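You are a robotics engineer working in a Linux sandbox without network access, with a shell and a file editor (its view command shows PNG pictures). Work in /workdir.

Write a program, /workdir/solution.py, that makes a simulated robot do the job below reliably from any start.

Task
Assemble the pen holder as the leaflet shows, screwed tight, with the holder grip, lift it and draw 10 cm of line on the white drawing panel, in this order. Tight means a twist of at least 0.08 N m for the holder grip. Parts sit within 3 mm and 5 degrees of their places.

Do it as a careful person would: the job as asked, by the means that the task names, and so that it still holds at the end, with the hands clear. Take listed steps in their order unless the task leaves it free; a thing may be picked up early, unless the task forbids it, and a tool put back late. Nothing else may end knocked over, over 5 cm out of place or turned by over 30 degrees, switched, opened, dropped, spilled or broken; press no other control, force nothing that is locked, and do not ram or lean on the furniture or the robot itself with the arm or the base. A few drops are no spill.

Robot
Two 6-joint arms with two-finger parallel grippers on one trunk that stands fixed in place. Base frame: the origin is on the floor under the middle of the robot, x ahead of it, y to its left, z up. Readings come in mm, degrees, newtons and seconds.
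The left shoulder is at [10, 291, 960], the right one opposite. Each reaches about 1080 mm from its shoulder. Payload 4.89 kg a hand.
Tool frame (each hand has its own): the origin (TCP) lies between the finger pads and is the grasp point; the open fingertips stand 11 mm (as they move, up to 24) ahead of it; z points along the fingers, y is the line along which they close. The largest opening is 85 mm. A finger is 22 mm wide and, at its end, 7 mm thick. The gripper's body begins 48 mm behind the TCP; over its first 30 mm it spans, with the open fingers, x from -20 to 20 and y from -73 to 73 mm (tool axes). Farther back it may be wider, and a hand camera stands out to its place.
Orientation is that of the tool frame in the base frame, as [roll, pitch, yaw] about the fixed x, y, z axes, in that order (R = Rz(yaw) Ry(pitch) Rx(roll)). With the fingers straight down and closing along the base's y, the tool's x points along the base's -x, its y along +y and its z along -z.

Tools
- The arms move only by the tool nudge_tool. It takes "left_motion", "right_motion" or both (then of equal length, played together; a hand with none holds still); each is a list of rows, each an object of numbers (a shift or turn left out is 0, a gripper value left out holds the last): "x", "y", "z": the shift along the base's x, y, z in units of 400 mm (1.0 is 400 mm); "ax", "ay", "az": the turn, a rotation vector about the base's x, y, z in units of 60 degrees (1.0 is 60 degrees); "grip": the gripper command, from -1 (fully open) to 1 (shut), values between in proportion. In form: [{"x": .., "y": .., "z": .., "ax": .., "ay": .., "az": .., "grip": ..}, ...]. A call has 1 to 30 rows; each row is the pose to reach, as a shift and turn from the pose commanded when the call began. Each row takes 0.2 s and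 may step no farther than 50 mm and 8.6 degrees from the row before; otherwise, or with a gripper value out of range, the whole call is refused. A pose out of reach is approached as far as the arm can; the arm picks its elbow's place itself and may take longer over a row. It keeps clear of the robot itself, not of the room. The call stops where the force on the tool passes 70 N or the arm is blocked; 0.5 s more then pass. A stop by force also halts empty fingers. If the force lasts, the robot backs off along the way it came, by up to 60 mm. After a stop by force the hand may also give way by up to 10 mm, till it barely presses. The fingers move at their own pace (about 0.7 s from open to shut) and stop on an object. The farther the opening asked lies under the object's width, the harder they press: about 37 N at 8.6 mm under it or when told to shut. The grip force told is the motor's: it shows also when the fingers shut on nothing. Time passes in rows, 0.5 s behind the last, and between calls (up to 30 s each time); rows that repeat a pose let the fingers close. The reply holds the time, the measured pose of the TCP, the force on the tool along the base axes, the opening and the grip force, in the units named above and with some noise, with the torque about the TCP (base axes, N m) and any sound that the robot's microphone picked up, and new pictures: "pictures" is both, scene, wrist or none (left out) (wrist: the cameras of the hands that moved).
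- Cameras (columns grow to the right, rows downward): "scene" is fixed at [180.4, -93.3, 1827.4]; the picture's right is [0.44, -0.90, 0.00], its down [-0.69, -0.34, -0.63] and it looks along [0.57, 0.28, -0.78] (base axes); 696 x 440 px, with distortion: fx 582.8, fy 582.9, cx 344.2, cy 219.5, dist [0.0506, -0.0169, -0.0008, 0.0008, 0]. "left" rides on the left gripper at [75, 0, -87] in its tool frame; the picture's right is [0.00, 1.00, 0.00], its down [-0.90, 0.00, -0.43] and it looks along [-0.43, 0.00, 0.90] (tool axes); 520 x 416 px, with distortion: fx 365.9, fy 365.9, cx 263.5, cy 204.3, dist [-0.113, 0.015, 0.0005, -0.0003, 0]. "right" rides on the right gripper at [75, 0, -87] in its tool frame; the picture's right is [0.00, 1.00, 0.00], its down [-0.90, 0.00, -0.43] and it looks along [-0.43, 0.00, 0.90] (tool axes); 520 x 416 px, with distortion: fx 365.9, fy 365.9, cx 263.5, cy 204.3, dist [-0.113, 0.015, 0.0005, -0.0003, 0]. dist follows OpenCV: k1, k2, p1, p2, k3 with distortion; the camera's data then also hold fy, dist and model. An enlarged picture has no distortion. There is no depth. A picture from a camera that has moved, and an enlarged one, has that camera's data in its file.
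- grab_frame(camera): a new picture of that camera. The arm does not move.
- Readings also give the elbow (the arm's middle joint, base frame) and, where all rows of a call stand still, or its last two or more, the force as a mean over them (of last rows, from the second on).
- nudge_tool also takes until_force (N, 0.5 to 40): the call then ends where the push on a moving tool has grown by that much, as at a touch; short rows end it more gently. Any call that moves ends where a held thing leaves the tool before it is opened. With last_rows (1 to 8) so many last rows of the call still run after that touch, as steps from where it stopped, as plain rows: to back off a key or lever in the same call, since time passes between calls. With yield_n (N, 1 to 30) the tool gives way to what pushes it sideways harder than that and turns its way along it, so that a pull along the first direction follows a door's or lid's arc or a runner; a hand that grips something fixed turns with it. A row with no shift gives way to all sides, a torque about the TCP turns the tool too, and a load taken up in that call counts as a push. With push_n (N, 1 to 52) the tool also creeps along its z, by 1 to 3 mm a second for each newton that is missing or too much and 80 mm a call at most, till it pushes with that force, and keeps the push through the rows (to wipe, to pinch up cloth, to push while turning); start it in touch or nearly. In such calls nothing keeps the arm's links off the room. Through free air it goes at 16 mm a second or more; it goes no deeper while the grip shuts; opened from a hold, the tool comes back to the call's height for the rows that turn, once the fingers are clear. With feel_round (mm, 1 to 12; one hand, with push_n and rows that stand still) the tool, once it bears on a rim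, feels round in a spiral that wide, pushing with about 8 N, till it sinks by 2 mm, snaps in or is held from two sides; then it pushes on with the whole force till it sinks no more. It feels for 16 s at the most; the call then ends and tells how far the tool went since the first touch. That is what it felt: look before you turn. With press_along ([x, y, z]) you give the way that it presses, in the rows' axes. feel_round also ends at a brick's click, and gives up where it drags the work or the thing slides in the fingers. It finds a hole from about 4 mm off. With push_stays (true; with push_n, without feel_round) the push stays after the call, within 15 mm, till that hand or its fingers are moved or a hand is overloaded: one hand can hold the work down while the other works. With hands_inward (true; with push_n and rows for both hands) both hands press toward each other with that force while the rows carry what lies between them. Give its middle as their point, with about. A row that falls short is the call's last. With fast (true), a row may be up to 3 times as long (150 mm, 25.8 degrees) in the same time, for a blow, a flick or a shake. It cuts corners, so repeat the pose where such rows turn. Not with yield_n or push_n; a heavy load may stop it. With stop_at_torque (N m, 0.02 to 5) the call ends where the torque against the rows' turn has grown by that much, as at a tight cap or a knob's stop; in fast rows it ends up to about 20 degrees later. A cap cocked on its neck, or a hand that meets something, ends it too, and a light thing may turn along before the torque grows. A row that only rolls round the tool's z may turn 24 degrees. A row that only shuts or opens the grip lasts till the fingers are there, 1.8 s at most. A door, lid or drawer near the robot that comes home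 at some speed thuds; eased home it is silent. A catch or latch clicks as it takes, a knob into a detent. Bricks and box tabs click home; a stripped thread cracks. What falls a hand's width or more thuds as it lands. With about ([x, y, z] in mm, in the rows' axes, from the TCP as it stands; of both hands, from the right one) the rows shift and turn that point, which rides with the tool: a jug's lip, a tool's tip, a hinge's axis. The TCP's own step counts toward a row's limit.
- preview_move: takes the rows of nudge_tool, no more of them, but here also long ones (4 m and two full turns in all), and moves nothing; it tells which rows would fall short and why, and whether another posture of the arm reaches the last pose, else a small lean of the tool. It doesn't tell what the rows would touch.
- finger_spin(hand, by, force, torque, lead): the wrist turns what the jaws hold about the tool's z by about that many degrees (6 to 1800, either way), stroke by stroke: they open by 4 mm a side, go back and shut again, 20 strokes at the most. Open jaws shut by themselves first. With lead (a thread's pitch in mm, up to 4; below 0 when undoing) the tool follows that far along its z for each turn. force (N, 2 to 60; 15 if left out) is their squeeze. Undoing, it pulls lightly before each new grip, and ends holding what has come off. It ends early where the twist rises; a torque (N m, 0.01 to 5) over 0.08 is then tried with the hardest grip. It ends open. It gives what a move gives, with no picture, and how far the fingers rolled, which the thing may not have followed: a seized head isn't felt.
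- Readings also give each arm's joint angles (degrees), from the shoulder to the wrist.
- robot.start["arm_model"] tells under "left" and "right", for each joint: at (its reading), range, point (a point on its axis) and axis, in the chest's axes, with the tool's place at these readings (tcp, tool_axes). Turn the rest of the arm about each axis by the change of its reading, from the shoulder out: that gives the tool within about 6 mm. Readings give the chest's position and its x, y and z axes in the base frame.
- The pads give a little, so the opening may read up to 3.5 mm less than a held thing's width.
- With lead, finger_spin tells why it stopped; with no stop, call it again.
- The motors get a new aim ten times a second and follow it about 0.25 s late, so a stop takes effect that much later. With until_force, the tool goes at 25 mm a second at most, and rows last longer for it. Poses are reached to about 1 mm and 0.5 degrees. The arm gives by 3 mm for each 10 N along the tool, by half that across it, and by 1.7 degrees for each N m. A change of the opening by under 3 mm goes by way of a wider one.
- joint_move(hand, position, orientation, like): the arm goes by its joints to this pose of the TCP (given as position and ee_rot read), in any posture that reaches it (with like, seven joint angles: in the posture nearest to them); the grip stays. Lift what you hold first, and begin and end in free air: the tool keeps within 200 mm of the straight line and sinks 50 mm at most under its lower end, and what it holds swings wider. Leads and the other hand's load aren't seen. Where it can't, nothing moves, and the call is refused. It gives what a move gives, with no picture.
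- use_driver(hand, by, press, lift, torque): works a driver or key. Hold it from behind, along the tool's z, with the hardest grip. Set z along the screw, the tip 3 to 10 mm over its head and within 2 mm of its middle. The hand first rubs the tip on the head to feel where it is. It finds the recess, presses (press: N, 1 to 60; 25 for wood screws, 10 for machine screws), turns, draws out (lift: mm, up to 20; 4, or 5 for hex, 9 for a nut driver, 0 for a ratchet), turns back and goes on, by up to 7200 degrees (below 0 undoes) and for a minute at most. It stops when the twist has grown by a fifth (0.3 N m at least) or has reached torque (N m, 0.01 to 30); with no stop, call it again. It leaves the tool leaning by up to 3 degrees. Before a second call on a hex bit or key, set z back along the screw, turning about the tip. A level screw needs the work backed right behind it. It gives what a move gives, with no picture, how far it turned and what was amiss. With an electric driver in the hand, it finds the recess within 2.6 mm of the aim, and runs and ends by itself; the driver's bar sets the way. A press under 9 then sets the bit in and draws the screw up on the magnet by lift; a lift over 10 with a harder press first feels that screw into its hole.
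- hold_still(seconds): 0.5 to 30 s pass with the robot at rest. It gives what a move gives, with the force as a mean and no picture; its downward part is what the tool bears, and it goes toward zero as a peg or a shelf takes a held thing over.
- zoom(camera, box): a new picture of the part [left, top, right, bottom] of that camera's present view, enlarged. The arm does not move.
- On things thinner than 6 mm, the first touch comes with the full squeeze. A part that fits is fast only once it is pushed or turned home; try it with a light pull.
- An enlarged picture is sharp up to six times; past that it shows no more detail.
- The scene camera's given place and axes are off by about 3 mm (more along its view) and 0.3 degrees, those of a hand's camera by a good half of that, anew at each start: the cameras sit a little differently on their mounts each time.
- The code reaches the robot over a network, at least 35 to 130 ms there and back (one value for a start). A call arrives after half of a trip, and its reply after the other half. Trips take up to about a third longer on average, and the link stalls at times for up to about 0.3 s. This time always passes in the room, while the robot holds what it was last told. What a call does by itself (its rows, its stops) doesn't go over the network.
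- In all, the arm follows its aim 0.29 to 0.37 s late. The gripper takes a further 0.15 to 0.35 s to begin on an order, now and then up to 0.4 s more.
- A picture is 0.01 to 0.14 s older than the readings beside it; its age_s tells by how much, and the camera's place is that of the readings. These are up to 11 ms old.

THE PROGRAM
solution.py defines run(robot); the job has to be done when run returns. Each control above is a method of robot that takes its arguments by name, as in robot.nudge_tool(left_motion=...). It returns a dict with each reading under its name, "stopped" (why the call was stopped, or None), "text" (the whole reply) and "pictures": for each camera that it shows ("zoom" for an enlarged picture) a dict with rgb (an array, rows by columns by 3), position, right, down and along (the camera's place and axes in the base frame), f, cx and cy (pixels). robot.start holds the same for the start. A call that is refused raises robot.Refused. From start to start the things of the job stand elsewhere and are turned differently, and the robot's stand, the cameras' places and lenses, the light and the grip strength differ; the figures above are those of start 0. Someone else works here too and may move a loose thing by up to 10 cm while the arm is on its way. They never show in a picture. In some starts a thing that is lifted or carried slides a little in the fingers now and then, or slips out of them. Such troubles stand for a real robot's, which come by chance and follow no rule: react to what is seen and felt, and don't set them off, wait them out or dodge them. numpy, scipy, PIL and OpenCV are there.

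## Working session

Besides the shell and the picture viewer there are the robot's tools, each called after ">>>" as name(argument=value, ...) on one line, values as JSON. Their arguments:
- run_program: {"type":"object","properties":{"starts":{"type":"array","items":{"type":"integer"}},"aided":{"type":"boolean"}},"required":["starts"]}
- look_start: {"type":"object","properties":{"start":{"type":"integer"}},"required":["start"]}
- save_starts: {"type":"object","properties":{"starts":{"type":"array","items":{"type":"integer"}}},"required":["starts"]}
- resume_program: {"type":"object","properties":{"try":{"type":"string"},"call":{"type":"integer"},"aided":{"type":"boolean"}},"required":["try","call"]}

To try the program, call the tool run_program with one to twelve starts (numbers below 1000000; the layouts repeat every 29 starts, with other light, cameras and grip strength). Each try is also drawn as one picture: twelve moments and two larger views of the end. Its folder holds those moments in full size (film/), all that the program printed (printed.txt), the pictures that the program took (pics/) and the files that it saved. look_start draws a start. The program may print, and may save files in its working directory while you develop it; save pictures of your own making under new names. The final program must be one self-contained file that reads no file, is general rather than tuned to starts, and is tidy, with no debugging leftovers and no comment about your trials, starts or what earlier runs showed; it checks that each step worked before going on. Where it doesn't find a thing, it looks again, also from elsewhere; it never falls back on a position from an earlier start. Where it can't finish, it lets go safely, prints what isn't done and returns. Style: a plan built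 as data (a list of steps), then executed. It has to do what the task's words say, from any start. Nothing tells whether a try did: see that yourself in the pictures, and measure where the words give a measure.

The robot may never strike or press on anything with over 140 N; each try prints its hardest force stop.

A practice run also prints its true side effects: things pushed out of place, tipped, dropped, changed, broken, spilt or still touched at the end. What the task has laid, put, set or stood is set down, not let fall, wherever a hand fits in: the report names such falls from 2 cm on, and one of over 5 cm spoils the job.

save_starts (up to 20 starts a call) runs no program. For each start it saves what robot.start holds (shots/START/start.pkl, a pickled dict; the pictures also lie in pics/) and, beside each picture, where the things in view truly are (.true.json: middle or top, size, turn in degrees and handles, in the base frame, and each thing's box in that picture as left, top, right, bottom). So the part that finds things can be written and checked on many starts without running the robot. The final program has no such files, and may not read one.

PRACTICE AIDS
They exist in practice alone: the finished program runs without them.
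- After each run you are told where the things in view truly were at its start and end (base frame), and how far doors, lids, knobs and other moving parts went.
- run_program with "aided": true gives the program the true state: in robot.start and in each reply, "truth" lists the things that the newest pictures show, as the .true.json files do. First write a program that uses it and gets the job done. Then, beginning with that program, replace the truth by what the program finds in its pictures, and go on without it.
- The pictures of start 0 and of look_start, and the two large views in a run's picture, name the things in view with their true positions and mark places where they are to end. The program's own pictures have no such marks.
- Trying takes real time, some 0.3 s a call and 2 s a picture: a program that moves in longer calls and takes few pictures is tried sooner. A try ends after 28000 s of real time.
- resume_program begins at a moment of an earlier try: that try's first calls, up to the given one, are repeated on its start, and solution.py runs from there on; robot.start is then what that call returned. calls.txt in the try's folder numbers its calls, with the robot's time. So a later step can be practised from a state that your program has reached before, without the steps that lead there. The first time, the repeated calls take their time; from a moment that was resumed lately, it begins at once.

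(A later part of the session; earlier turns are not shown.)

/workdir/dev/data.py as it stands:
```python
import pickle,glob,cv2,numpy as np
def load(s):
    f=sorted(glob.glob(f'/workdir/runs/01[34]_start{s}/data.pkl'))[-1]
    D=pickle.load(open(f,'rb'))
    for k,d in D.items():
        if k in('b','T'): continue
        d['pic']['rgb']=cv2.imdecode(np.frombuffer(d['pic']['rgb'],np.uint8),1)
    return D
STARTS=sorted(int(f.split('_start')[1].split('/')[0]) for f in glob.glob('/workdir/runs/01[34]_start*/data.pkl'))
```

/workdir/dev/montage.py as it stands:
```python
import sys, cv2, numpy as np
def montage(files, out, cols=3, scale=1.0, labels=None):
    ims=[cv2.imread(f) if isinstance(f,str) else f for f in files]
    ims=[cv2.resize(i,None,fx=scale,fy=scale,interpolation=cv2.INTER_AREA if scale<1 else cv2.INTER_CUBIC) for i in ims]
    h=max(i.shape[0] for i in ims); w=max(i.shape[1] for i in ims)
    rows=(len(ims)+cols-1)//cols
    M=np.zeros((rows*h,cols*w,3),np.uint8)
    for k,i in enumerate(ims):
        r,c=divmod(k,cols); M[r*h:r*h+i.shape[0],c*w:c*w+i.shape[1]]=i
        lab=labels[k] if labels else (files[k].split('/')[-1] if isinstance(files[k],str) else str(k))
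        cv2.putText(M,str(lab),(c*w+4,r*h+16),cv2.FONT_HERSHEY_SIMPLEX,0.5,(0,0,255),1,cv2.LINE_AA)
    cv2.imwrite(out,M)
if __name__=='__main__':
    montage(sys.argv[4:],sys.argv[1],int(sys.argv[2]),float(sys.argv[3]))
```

View /tmp/m1.png

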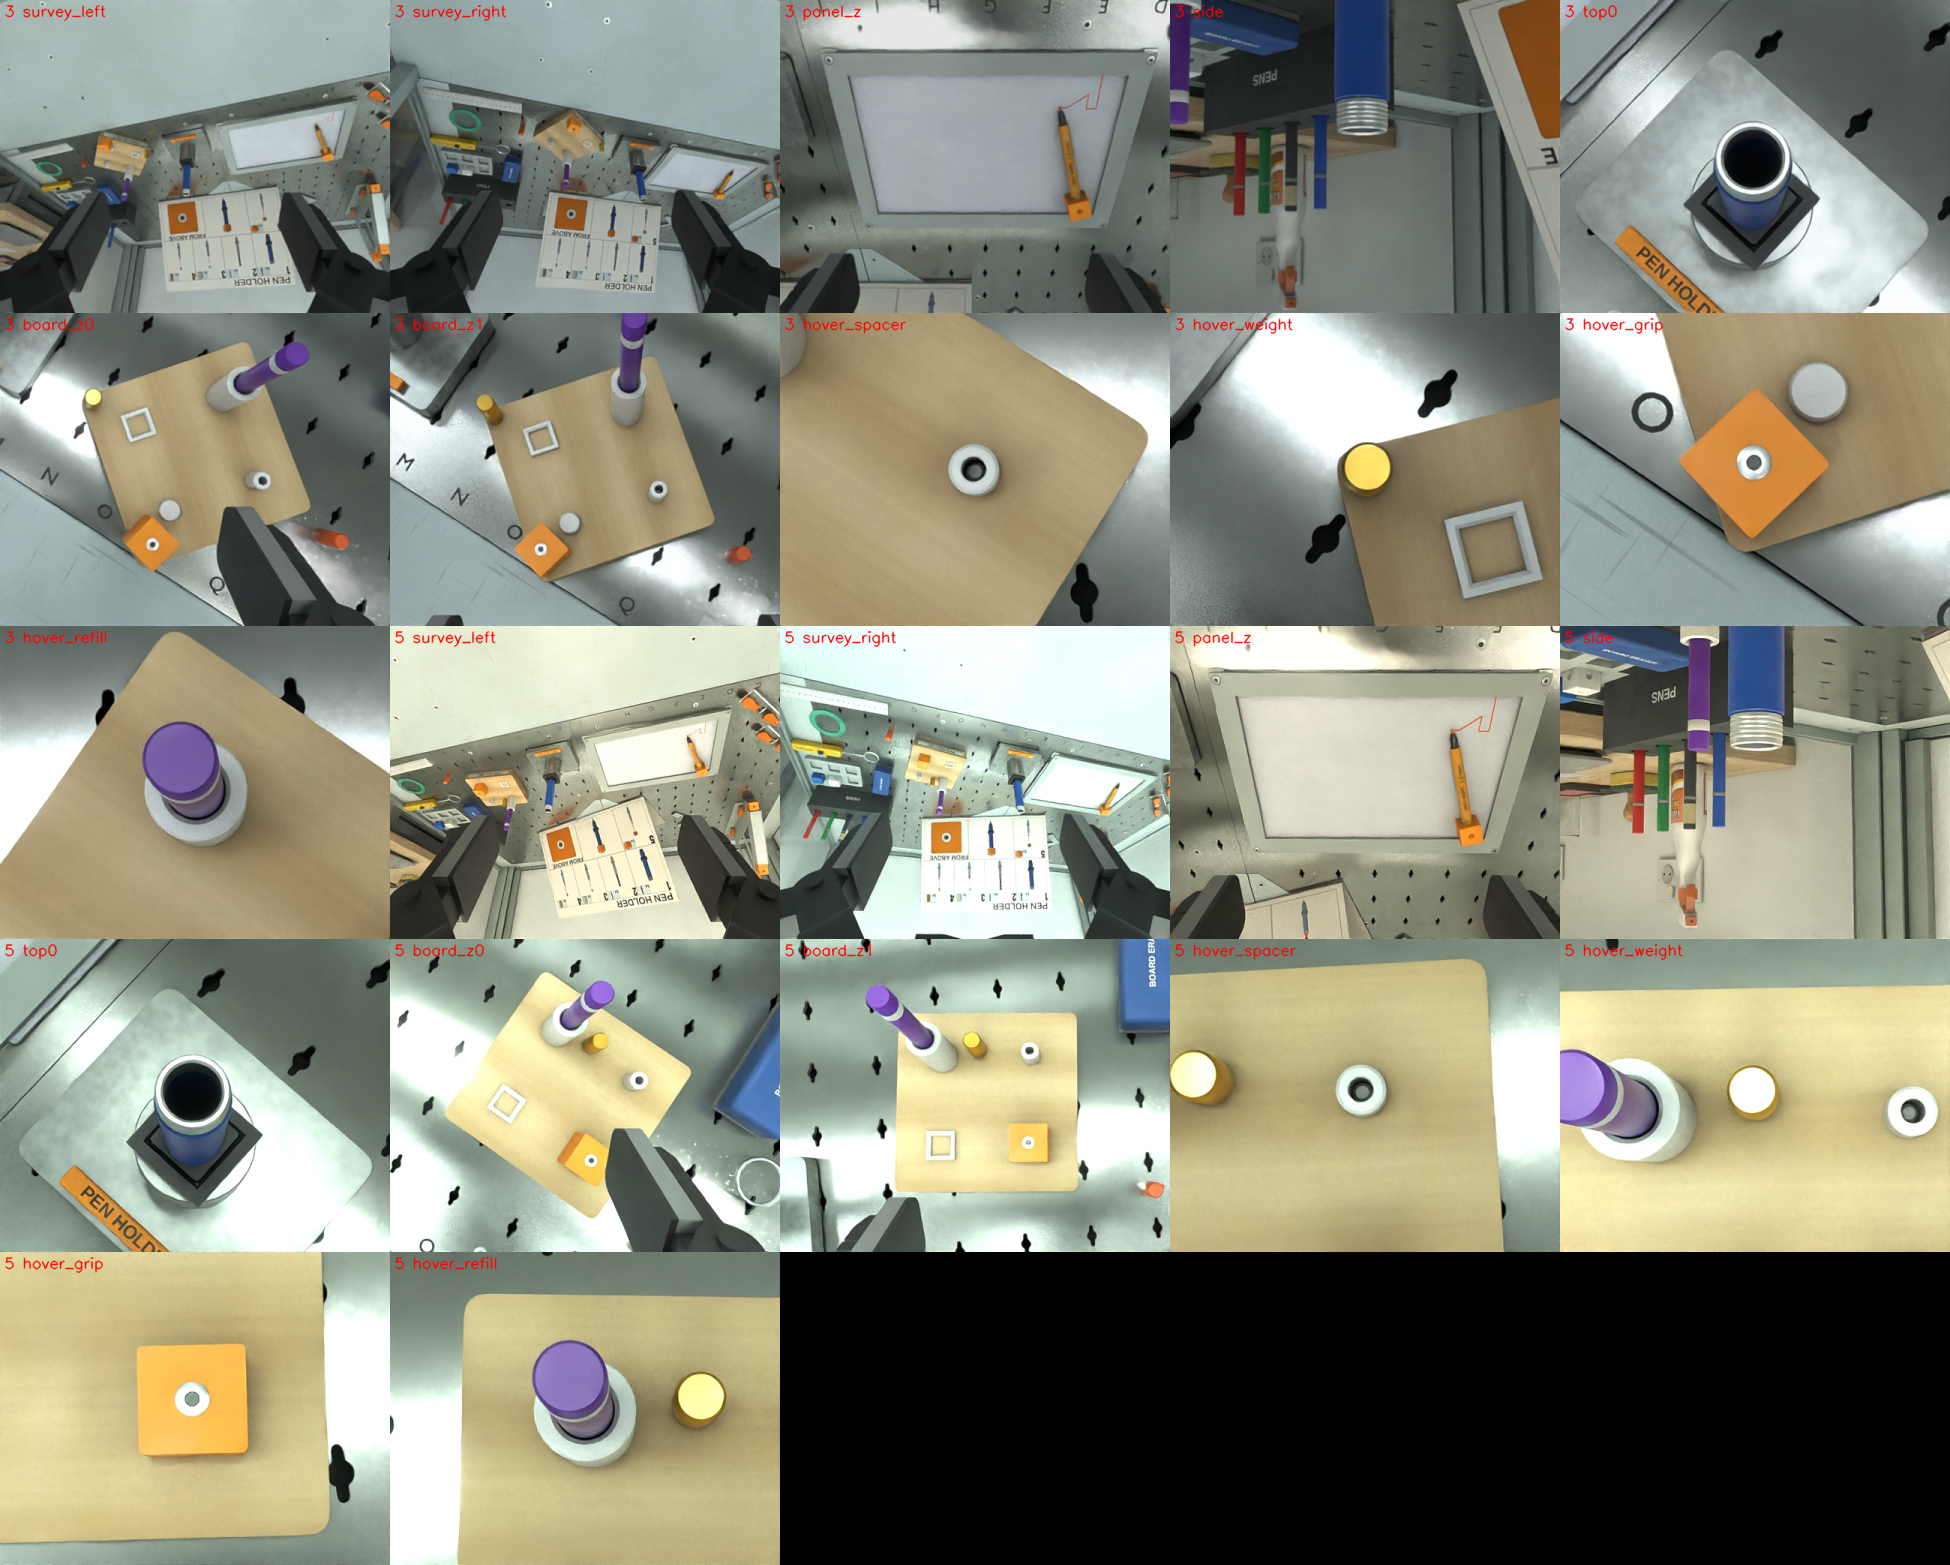

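>>> run_program(starts=[11,12,16,17,20,22,27], aided=true)

```text
start 11: the program ran to its end; ended at 25 s after 23 calls; force stops 0; side effects: none; picture: runs/014_start11/film.png
truly, at the start (base frame, mm): felt refill middle [654.0, -121.0, 955.0], turned -90.0 degrees; spacer middle [626.0, -107.0, 908.0], turned 142.0 degrees; brass weight middle [624.0, -195.0, 914.0], turned -103.0 degrees; holder grip middle [591.0, -185.0, 914.0], turned -90.0 degrees; white drawing panel middle [748.0, 267.0, 884.0], turned -90.0 degrees; holder barrel middle [690.0, 30.0, 975.0], turned -90.0 degrees; pen holder parts board middle [623.0, -153.0, 912.0], turned -90.0 degrees
truly, at the end (base frame, mm): felt refill middle [654.0, -121.0, 955.0], turned -90.0 degrees; spacer middle [626.0, -107.0, 908.0], turned 142.0 degrees; brass weight middle [624.0, -195.0, 914.0], turned -103.0 degrees; holder grip middle [591.0, -185.0, 914.0], turned -90.0 degrees; white drawing panel middle [748.0, 267.0, 884.0], turned -90.0 degrees; pen holder parts board middle [623.0, -153.0, 912.0], turned -90.0 degrees; holder barrel middle [690.0, 30.0, 975.0], turned -90.0 degrees; pen cap middle [680.0, -273.0, 893.0], turned -70.0 degrees; assembly stand middle [690.0, 30.0, 917.0], turned -90.0 degrees; ruler middle [622.0, -378.0, 882.0], turned -88.0 degrees; drawing frame middle [750.0, 275.0, 883.0], turned -90.0 degrees; board eraser middle [850.0, -292.0, 894.0], turned -6.0 degrees; circle stencil middle [692.0, -405.0, 881.0], turned -78.0 degrees; loop wand middle [768.0, -394.0, 890.0], turned 90.0 degrees; pen middle [759.0, 367.0, 894.0], turned 107.0 degrees; wavy front clamp lever middle [641.0, 465.0, 894.0], turned to -0.0 degrees (shut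 0.0, open 90.0)
truly, parts that move: wavy front clamp lever turns from 0 (shut) to 90 (open) degrees: -0 at the start, -0 to -0 on the way, -0 at the end; wavy rear clamp lever turns from 0 (shut) to 90 (open) degrees: -0 at the start, -0 to -0 on the way, -0 at the end; spiral front clamp lever turns from 0 (shut) to 90 (open) degrees: -0 at the start, -0 to -0 on the way, -0 at the end; spiral rear clamp lever turns from 0 (shut) to 90 (open) degrees: -0 at the start, -0 to -0 on the way, -0 at the end; wand switch slides from 0 (shut) to 8 (open) mm: 0 at the start, 0 to 0 on the way, 0 at the end

start 12: the program ran to its end; ended at 25 s after 23 calls; force stops 0; side effects: none; picture: runs/014_start12/film.png
truly, at the start (base frame, mm): felt refill middle [831.0, -148.0, 955.0], turned -82.0 degrees; spacer middle [840.0, -211.0, 910.0], turned -82.0 degrees; brass weight middle [816.0, -124.0, 914.0], turned 165.0 degrees; holder grip middle [756.0, -185.0, 916.0], turned -47.0 degrees; white drawing panel middle [898.0, 217.0, 884.0], turned -90.0 degrees; main switch middle [456.0, -70.0, 785.0], turned to 90.0 degrees (shut 0.0, open 90.0)
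truly, at the end (base frame, mm): felt refill middle [831.0, -148.0, 955.0], turned -82.0 degrees; spacer middle [840.0, -211.0, 910.0], turned -82.0 degrees; brass weight middle [816.0, -124.0, 914.0], turned 165.0 degrees; holder grip middle [756.0, -185.0, 916.0], turned -47.0 degrees; white drawing panel middle [898.0, 217.0, 884.0], turned -90.0 degrees; pen holder parts board middle [804.0, -184.0, 912.0], turned -82.0 degrees; holder barrel middle [840.0, -20.0, 975.0], turned -90.0 degrees; assembly stand middle [840.0, -20.0, 917.0], turned -90.0 degrees; pen cap middle [830.0, -323.0, 893.0], turned -70.0 degrees; drawing frame middle [900.0, 225.0, 883.0], turned -90.0 degrees; ruler middle [772.0, -428.0, 882.0], turned -88.0 degrees; board eraser middle [1000.0, -342.0, 894.0], turned -6.0 degrees; circle stencil middle [842.0, -455.0, 881.0], turned -78.0 degrees; pen middle [909.0, 316.0, 894.0], turned 107.0 degrees; wand switch middle [918.0, -477.0, 903.0], slid to 0.0 (shut 0.0, open 8.0); loop wand middle [918.0, -444.0, 890.0], turned 90.0 degrees
truly, parts that move: main switch turns from 0 (shut) to 90 (open) degrees: 90 at the start, 90 to 90 on the way, 90 at the end; wavy front clamp lever turns from 0 (shut) to 90 (open) degrees: -0 at the start, -0 to -0 on the way, -0 at the end; wavy rear clamp lever turns from 0 (shut) to 90 (open) degrees: -0 at the start, -0 to -0 on the way, -0 at the end; spiral front clamp lever turns from 0 (shut) to 90 (open) degrees: -0 at the start, -0 to -0 on the way, -0 at the end; spiral rear clamp lever turns from 0 (shut) to 90 (open) degrees: -0 at the start, -0 to -0 on the way, -0 at the end; wand switch slides from 0 (shut) to 8 (open) mm: 0 at the start, 0 to 0 on the way, 0 at the end

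start 16: the program ran to its end; ended at 27 s after 23 calls; force stops 0; side effects: none; picture: runs/014_start16/film.png
truly, at the start (base frame, mm): felt refill middle [789.0, 2.0, 955.0], turned -74.0 degrees; spacer middle [679.0, -12.0, 886.0], turned -27.0 degrees; brass weight middle [820.0, -27.0, 914.0], turned 83.0 degrees; holder grip middle [745.0, -76.0, 914.0], turned -74.0 degrees; white drawing panel middle [898.0, 367.0, 884.0], turned -90.0 degrees
truly, at the end (base frame, mm): felt refill middle [789.0, 2.0, 955.0], turned -74.0 degrees; spacer middle [679.0, -12.0, 886.0], turned -27.0 degrees; brass weight middle [820.0, -27.0, 914.0], turned 83.0 degrees; holder grip middle [745.0, -76.0, 914.0], turned -74.0 degrees; white drawing panel middle [898.0, 367.0, 884.0], turned -90.0 degrees; pen holder parts board middle [767.0, -37.0, 912.0], turned -74.0 degrees; holder barrel middle [840.0, 130.0, 975.0], turned -90.0 degrees; pen cap middle [830.0, -173.0, 893.0], turned -70.0 degrees; assembly stand middle [840.0, 130.0, 917.0], turned -90.0 degrees; drawing frame middle [900.0, 375.0, 883.0], turned -90.0 degrees; ruler middle [772.0, -278.0, 882.0], turned -88.0 degrees; board eraser middle [1000.0, -192.0, 894.0], turned -6.0 degrees; circle stencil middle [842.0, -305.0, 881.0], turned -78.0 degrees; pen middle [909.0, 466.0, 894.0], turned 107.0 degrees; wavy front clamp lever middle [791.0, 565.0, 894.0], turned to -0.0 degrees (shut 0.0, open 90.0); loop wand middle [918.0, -294.0, 890.0], turned 90.0 degrees
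truly, parts that move: wavy front clamp lever turns from 0 (shut) to 90 (open) degrees: -0 at the start, -0 to -0 on the way, -0 at the end; wavy rear clamp lever turns from 0 (shut) to 90 (open) degrees: -0 at the start, -0 to -0 on the way, -0 at the end; spiral front clamp lever turns from 0 (shut) to 90 (open) degrees: -0 at the start, -0 to -0 on the way, -0 at the end; spiral rear clamp lever turns from 0 (shut) to 90 (open) degrees: -0 at the start, -0 to -0 on the way, -0 at the end; main switch turns from 0 (shut) to 90 (open) degrees: 90 at the start, 90 to 90 on the way, 90 at the end; light knob turns from 0 (shut) to 90 (open) degrees: 90 at the start, 90 to 90 on the way, 90 at the end; wand switch slides from 0 (shut) to 8 (open) mm: 0 at the start, 0 to 0 on the way, 0 at the end

start 17: the program ran to its end; ended at 34 s after 24 calls; force stops 0; side effects: none; picture: runs/014_start17/film.png
truly, at the start (base frame, mm): felt refill middle [643.0, -35.0, 955.0], turned -92.0 degrees; spacer middle [641.0, -99.0, 910.0], turned -92.0 degrees; brass weight middle [630.0, -60.0, 914.0], turned -7.0 degrees; holder grip middle [567.0, -79.0, 917.0], turned -78.0 degrees; white drawing panel middle [748.0, 368.0, 884.0], turned -90.0 degrees
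truly, at the end (base frame, mm): felt refill middle [643.0, -35.0, 955.0], turned -92.0 degrees; spacer middle [641.0, -99.0, 910.0], turned -92.0 degrees; brass weight middle [630.0, -60.0, 914.0], turned -7.0 degrees; holder grip middle [567.0, -79.0, 917.0], turned -78.0 degrees; white drawing panel middle [748.0, 368.0, 884.0], turned -90.0 degrees; pen holder parts board middle [610.0, -66.0, 912.0], turned -92.0 degrees; holder barrel middle [690.0, 130.0, 975.0], turned -90.0 degrees; pen cap middle [680.0, -173.0, 893.0], turned -70.0 degrees; assembly stand middle [690.0, 130.0, 917.0], turned -90.0 degrees; ruler middle [622.0, -278.0, 882.0], turned -88.0 degrees; drawing frame middle [750.0, 375.0, 883.0], turned -90.0 degrees; circle stencil middle [692.0, -305.0, 881.0], turned -78.0 degrees; board eraser middle [850.0, -192.0, 894.0], turned -6.0 degrees; wand switch middle [768.0, -327.0, 903.0], slid to 0.0 (shut 0.0, open 8.0); loop wand middle [768.0, -293.0, 890.0], turned 90.0 degrees; pen middle [759.0, 467.0, 894.0], turned 107.0 degrees
truly, parts that move: wavy front clamp lever turns from 0 (shut) to 90 (open) degrees: -0 at the start, -0 to -0 on the way, -0 at the end; wavy rear clamp lever turns from 0 (shut) to 90 (open) degrees: -0 at the start, -0 to -0 on the way, -0 at the end; spiral front clamp lever turns from 0 (shut) to 90 (open) degrees: -0 at the start, -0 to -0 on the way, -0 at the end; spiral rear clamp lever turns from 0 (shut) to 90 (open) degrees: -0 at the start, -0 to -0 on the way, -0 at the end; wand switch slides from 0 (shut) to 8 (open) mm: 0 at the start, 0 to 0 on the way, 0 at the end

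start 20: the program ran to its end; ended at 43 s after 25 calls; force stops 0; side effects: none; picture: runs/014_start20/film.png
truly, at the start (base frame, mm): felt refill middle [734.0, 63.0, 955.0], turned -52.0 degrees; spacer middle [774.0, 12.0, 910.0], turned -52.0 degrees; brass weight middle [684.0, 24.0, 914.0], turned -52.0 degrees; holder grip middle [718.0, -50.0, 917.0], turned -80.0 degrees; white drawing panel middle [848.0, 417.0, 884.0], turned -90.0 degrees; ruler middle [722.0, -228.0, 882.0], turned -88.0 degrees
truly, at the end (base frame, mm): felt refill middle [734.0, 63.0, 955.0], turned -52.0 degrees; spacer middle [774.0, 12.0, 910.0], turned -52.0 degrees; brass weight middle [684.0, 24.0, 914.0], turned -52.0 degrees; holder grip middle [718.0, -50.0, 917.0], turned -80.0 degrees; white drawing panel middle [848.0, 417.0, 884.0], turned -90.0 degrees; pen holder parts board middle [729.0, 18.0, 912.0], turned -52.0 degrees; holder barrel middle [790.0, 180.0, 975.0], turned -90.0 degrees; assembly stand middle [790.0, 180.0, 917.0], turned -90.0 degrees; pen cap middle [780.0, -123.0, 893.0], turned -70.0 degrees; drawing frame middle [850.0, 425.0, 883.0], turned -90.0 degrees; ruler middle [722.0, -228.0, 882.0], turned -88.0 degrees; board eraser middle [950.0, -142.0, 894.0], turned -6.0 degrees; circle stencil middle [792.0, -255.0, 881.0], turned -78.0 degrees; pen middle [859.0, 517.0, 894.0], turned 107.0 degrees; wavy front clamp lever middle [741.0, 615.0, 894.0], turned to -0.0 degrees (shut 0.0, open 90.0); loop wand middle [868.0, -244.0, 890.0], turned 90.0 degrees
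truly, parts that move: wavy front clamp lever turns from 0 (shut) to 90 (open) degrees: -0 at the start, -0 to -0 on the way, -0 at the end; wavy rear clamp lever turns from 0 (shut) to 90 (open) degrees: -0 at the start, -0 to -0 on the way, -0 at the end; spiral front clamp lever turns from 0 (shut) to 90 (open) degrees: -0 at the start, -0 to -0 on the way, -0 at the end; main switch turns from 0 (shut) to 90 (open) degrees: 90 at the start, 90 to 90 on the way, 90 at the end; light knob turns from 0 (shut) to 90 (open) degrees: 90 at the start, 90 to 90 on the way, 90 at the end; wand switch slides from 0 (shut) to 8 (open) mm: 0 at the start, 0 to 0 on the way, 0 at the end

start 22: the program ran to its end; ended at 43 s after 25 calls; force stops 0; side effects: none; picture: runs/014_start22/film.png
truly, at the start (base frame, mm): felt refill middle [815.0, -134.0, 955.0], turned -107.0 degrees; spacer middle [797.0, -195.0, 910.0], turned -107.0 degrees; brass weight middle [811.0, -171.0, 914.0], turned 22.0 degrees; holder grip middle [726.0, -162.0, 917.0], turned -162.0 degrees; white drawing panel middle [848.0, 267.0, 884.0], turned -90.0 degrees
truly, at the end (base frame, mm): felt refill middle [815.0, -134.0, 955.0], turned -107.0 degrees; spacer middle [797.0, -195.0, 910.0], turned -107.0 degrees; brass weight middle [811.0, -171.0, 914.0], turned 22.0 degrees; holder grip middle [726.0, -162.0, 917.0], turned -162.0 degrees; white drawing panel middle [848.0, 267.0, 884.0], turned -90.0 degrees; pen holder parts board middle [775.0, -155.0, 912.0], turned -107.0 degrees; holder barrel middle [790.0, 30.0, 975.0], turned -90.0 degrees; pen cap middle [780.0, -273.0, 893.0], turned -70.0 degrees; assembly stand middle [790.0, 30.0, 917.0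], turned -90.0 degrees; board eraser middle [950.0, -292.0, 894.0], turned -6.0 degrees; ruler middle [722.0, -378.0, 882.0], turned -88.0 degrees; drawing frame middle [850.0, 275.0, 883.0], turned -90.0 degrees; circle stencil middle [792.0, -405.0, 881.0], turned -78.0 degrees; wand switch middle [868.0, -427.0, 903.0], slid to 0.0 (shut 0.0, open 8.0); loop wand middle [868.0, -394.0, 890.0], turned 90.0 degrees; pen middle [1068.0, -330.0, 961.0], turned -86.0 degrees
truly, parts that move: wavy front clamp lever turns from 0 (shut) to 90 (open) degrees: -0 at the start, -0 to -0 on the way, -0 at the end; wavy rear clamp lever turns from 0 (shut) to 90 (open) degrees: -0 at the start, -0 to -0 on the way, -0 at the end; spiral front clamp lever turns from 0 (shut) to 90 (open) degrees: -0 at the start, -0 to -0 on the way, -0 at the end; spiral rear clamp lever turns from 0 (shut) to 90 (open) degrees: -0 at the start, -0 to -0 on the way, -0 at the end; main switch turns from 0 (shut) to 90 (open) degrees: 90 at the start, 90 to 90 on the way, 90 at the end; wand switch slides from 0 (shut) to 8 (open) mm: 0 at the start, 0 to 0 on the way, 0 at the end

start 27: the program ran to its end; ended at 32 s after 24 calls; force stops 0; side effects: none; picture: runs/014_start27/film.png
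truly, at the start (base frame, mm): felt refill middle [759.0, -16.0, 955.0], turned -76.0 degrees; spacer middle [774.0, -78.0, 910.0], turned -76.0 degrees; brass weight middle [697.0, -59.0, 908.0], turned 13.0 degrees; holder grip middle [712.0, -94.0, 914.0], turned -76.0 degrees; white drawing panel middle [798.0, 368.0, 884.0], turned -90.0 degrees; holder barrel middle [740.0, 130.0, 975.0], turned -90.0 degrees; ruler middle [672.0, -278.0, 882.0], turned -88.0 degrees; pen cap middle [730.0, -173.0, 893.0], turned -70.0 degrees; pen holder parts board middle [735.0, -55.0, 912.0], turned -76.0 degrees
truly, at the end (base frame, mm): felt refill middle [759.0, -16.0, 955.0], turned -76.0 degrees; spacer middle [774.0, -78.0, 910.0], turned -76.0 degrees; brass weight middle [697.0, -59.0, 908.0], turned 13.0 degrees; holder grip middle [712.0, -94.0, 914.0], turned -76.0 degrees; white drawing panel middle [798.0, 368.0, 884.0], turned -90.0 degrees; pen holder parts board middle [735.0, -55.0, 912.0], turned -76.0 degrees; holder barrel middle [740.0, 130.0, 975.0], turned -90.0 degrees; pen cap middle [730.0, -173.0, 893.0], turned -70.0 degrees; assembly stand middle [740.0, 130.0, 917.0], turned -90.0 degrees; board eraser middle [900.0, -192.0, 894.0], turned -6.0 degrees; drawing frame middle [800.0, 375.0, 883.0], turned -90.0 degrees; ruler middle [672.0, -278.0, 882.0], turned -88.0 degrees; circle stencil middle [742.0, -305.0, 881.0], turned -78.0 degrees; loop wand middle [818.0, -293.0, 890.0], turned 90.0 degrees; cube pallet middle [905.0, -312.0, 886.0], turned -90.0 degrees; pen middle [809.0, 467.0, 894.0], turned 107.0 degrees
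truly, parts that move: wavy front clamp lever turns from 0 (shut) to 90 (open) degrees: -0 at the start, -0 to -0 on the way, -0 at the end; wavy rear clamp lever turns from 0 (shut) to 90 (open) degrees: -0 at the start, -0 to -0 on the way, -0 at the end; spiral front clamp lever turns from 0 (shut) to 90 (open) degrees: -0 at the start, -0 to -0 on the way, -0 at the end; spiral rear clamp lever turns from 0 (shut) to 90 (open) degrees: -0 at the start, -0 to -0 on the way, -0 at the end; wand switch slides from 0 (shut) to 8 (open) mm: 0 at the start, 0 to 0 on the way, 0 at the end
```

```bash
cd /workdir
python3 dev/montage.py /tmp/m1.png 4 0.9 runs/007_start7/pics/009_zoom.png runs/007_start7/pics/03[23]*.png runs/007_start7/pics/059_zoom.png runs/007_start7/pics/084_zoom.png runs/009_start7/pics/11[2346]*.png runs/009_start7/pics/121*.png runs/010_start7/pics/171*.png runs/010_start7/pics/187*.png; ls runs/00[56]_start7/pics runs/011_start7/pics | grep png | tr '\n' ' '
```

```text
000_left.png 000_right.png 000_scene.png 003_left.png 008_right.png 019_right.png 020_zoom.png 021_zoom.png 022_left.png 025_zoom.png 028_right.png 029_zoom.png 034_right.png 045_right.png 046_zoom.png 047_zoom.png 048_left.png 050_zoom.png 053_right.png 054_zoom.png 059_right.png 070_right.png 071_zoom.png 072_zoom.png 073_left.png 075_zoom.png 079_right.png 080_zoom.png 000_left.png 000_right.png 000_scene.png 229_zoom.png 230_right.png 234_right.png 235_zoom.png 238_left.png 242_left.png 273_left.png 277_zoom.png 281_right.png 283_left.png 284_zoom.png [ WARN:0@0.039] global loadsave.cpp:275 findDecoder imread_('runs/009_start7/pics/11[2346]*.png'): can't open/read file: check file path/integrity
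[ WARN:0@0.039] global loadsave.cpp:275 findDecoder imread_('runs/009_start7/pics/121*.png'): can't open/read file: check file path/integrity
Traceback (most recent call last):
  File "/workdir/dev/montage.py", line 14, in <module>
    montage(sys.argv[4:],sys.argv[1],int(sys.argv[2]),float(sys.argv[3]))
    ~~~~~~~^^^^^^^^^^^^^^^^^^^^^^^^^^^^^^^^^^^^^^^^^^^^^^^^^^^^^^^^^^^^^^
  File "/workdir/dev/montage.py", line 4, in montage
    ims=[cv2.resize(i,None,fx=scale,fy=scale,interpolation=cv2.INTER_AREA if scale<1 else cv2.INTER_CUBIC) for i in ims]
         ~~~~~~~~~~^^^^^^^^^^^^^^^^^^^^^^^^^^^^^^^^^^^^^^^^^^^^^^^^^^^^^^^^^^^^^^^^^^^^^^^^^^^^^^^^^^^^^^^
cv2.error: OpenCV(4.12.0) /io/opencv/modules/imgproc/src/resize.cpp:4208: error: (-215:Assertion failed) !ssize.empty() in function 'resize'
```

View /tmp/m1.png

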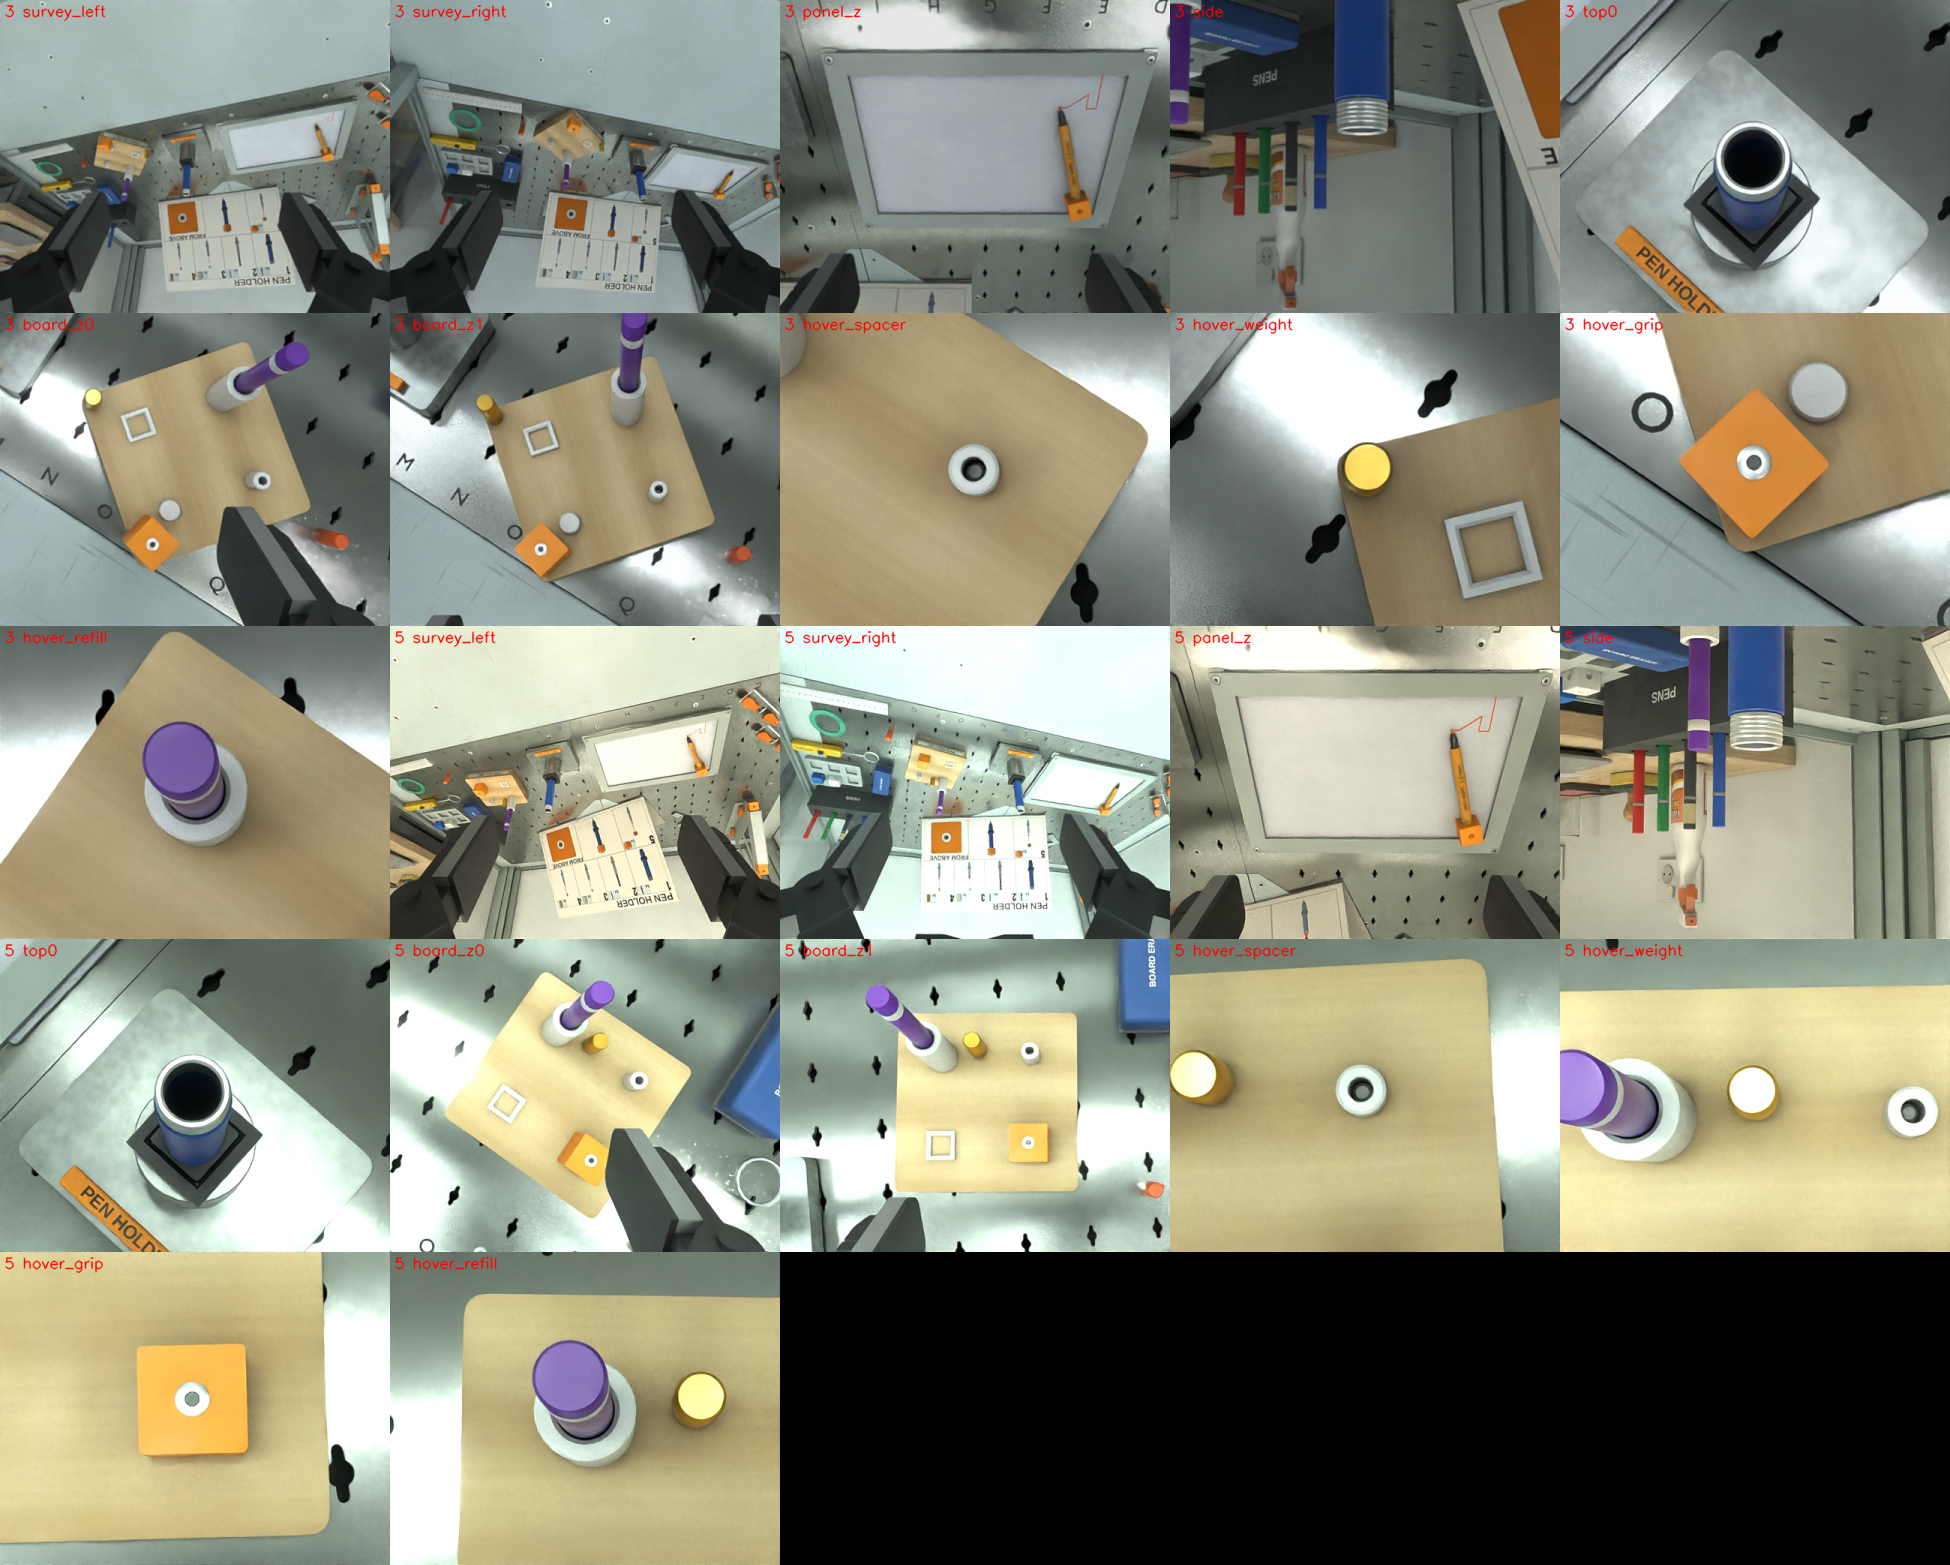

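```bash
cd /workdir && R=runs; python3 dev/montage.py /tmp/m3.png 4 0.75 $R/005_start7/pics/02[01]_zoom.png $R/005_start7/pics/04[67]_zoom.png $R/005_start7/pics/07[12]_zoom.png $R/008_start7/pics/11[23]_zoom.png $R/009_start7/pics/167_zoom.png $R/010_start7/pics/195_zoom.png $R/011_start7/pics/235_zoom.png $R/011_start7/pics/277_zoom.png && echo ok
```

```text
[ WARN:0@0.045] global loadsave.cpp:275 findDecoder imread_('runs/008_start7/pics/11[23]_zoom.png'): can't open/read file: check file path/integrity
Traceback (most recent call last):
  File "/workdir/dev/montage.py", line 14, in <module>
    montage(sys.argv[4:],sys.argv[1],int(sys.argv[2]),float(sys.argv[3]))
    ~~~~~~~^^^^^^^^^^^^^^^^^^^^^^^^^^^^^^^^^^^^^^^^^^^^^^^^^^^^^^^^^^^^^^
  File "/workdir/dev/montage.py", line 4, in montage
    ims=[cv2.resize(i,None,fx=scale,fy=scale,interpolation=cv2.INTER_AREA if scale<1 else cv2.INTER_CUBIC) for i in ims]
         ~~~~~~~~~~^^^^^^^^^^^^^^^^^^^^^^^^^^^^^^^^^^^^^^^^^^^^^^^^^^^^^^^^^^^^^^^^^^^^^^^^^^^^^^^^^^^^^^^
cv2.error: OpenCV(4.12.0) /io/opencv/modules/imgproc/src/resize.cpp:4208: error: (-215:Assertion failed) !ssize.empty() in function 'resize'
```

View /tmp/m3.png

```text
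The path /tmp/m3.png does not exist. Please provide a valid path.
```

```bash
cd /workdir && R=runs; F=$(ls $R/005_start7/pics/02[01]_zoom.png $R/005_start7/pics/04[67]_zoom.png $R/005_start7/pics/07[12]_zoom.png $R/00[789]_start7/pics/11[23]_zoom.png $R/0*_start7/pics/167_zoom.png $R/010_start7/pics/195_zoom.png $R/011_start7/pics/235_zoom.png $R/011_start7/pics/277_zoom.png 2>/dev/null | head -12); echo $F; python3 dev/montage.py /tmp/m3.png 4 0.75 $F && echo ok
```

```text
runs/005_start7/pics/020_zoom.png runs/005_start7/pics/021_zoom.png runs/005_start7/pics/046_zoom.png runs/005_start7/pics/047_zoom.png runs/005_start7/pics/071_zoom.png runs/005_start7/pics/072_zoom.png runs/007_start7/pics/112_zoom.png runs/007_start7/pics/113_zoom.png runs/009_start7/pics/167_zoom.png runs/010_start7/pics/195_zoom.png runs/011_start7/pics/235_zoom.png runs/011_start7/pics/277_zoom.png
ok
```

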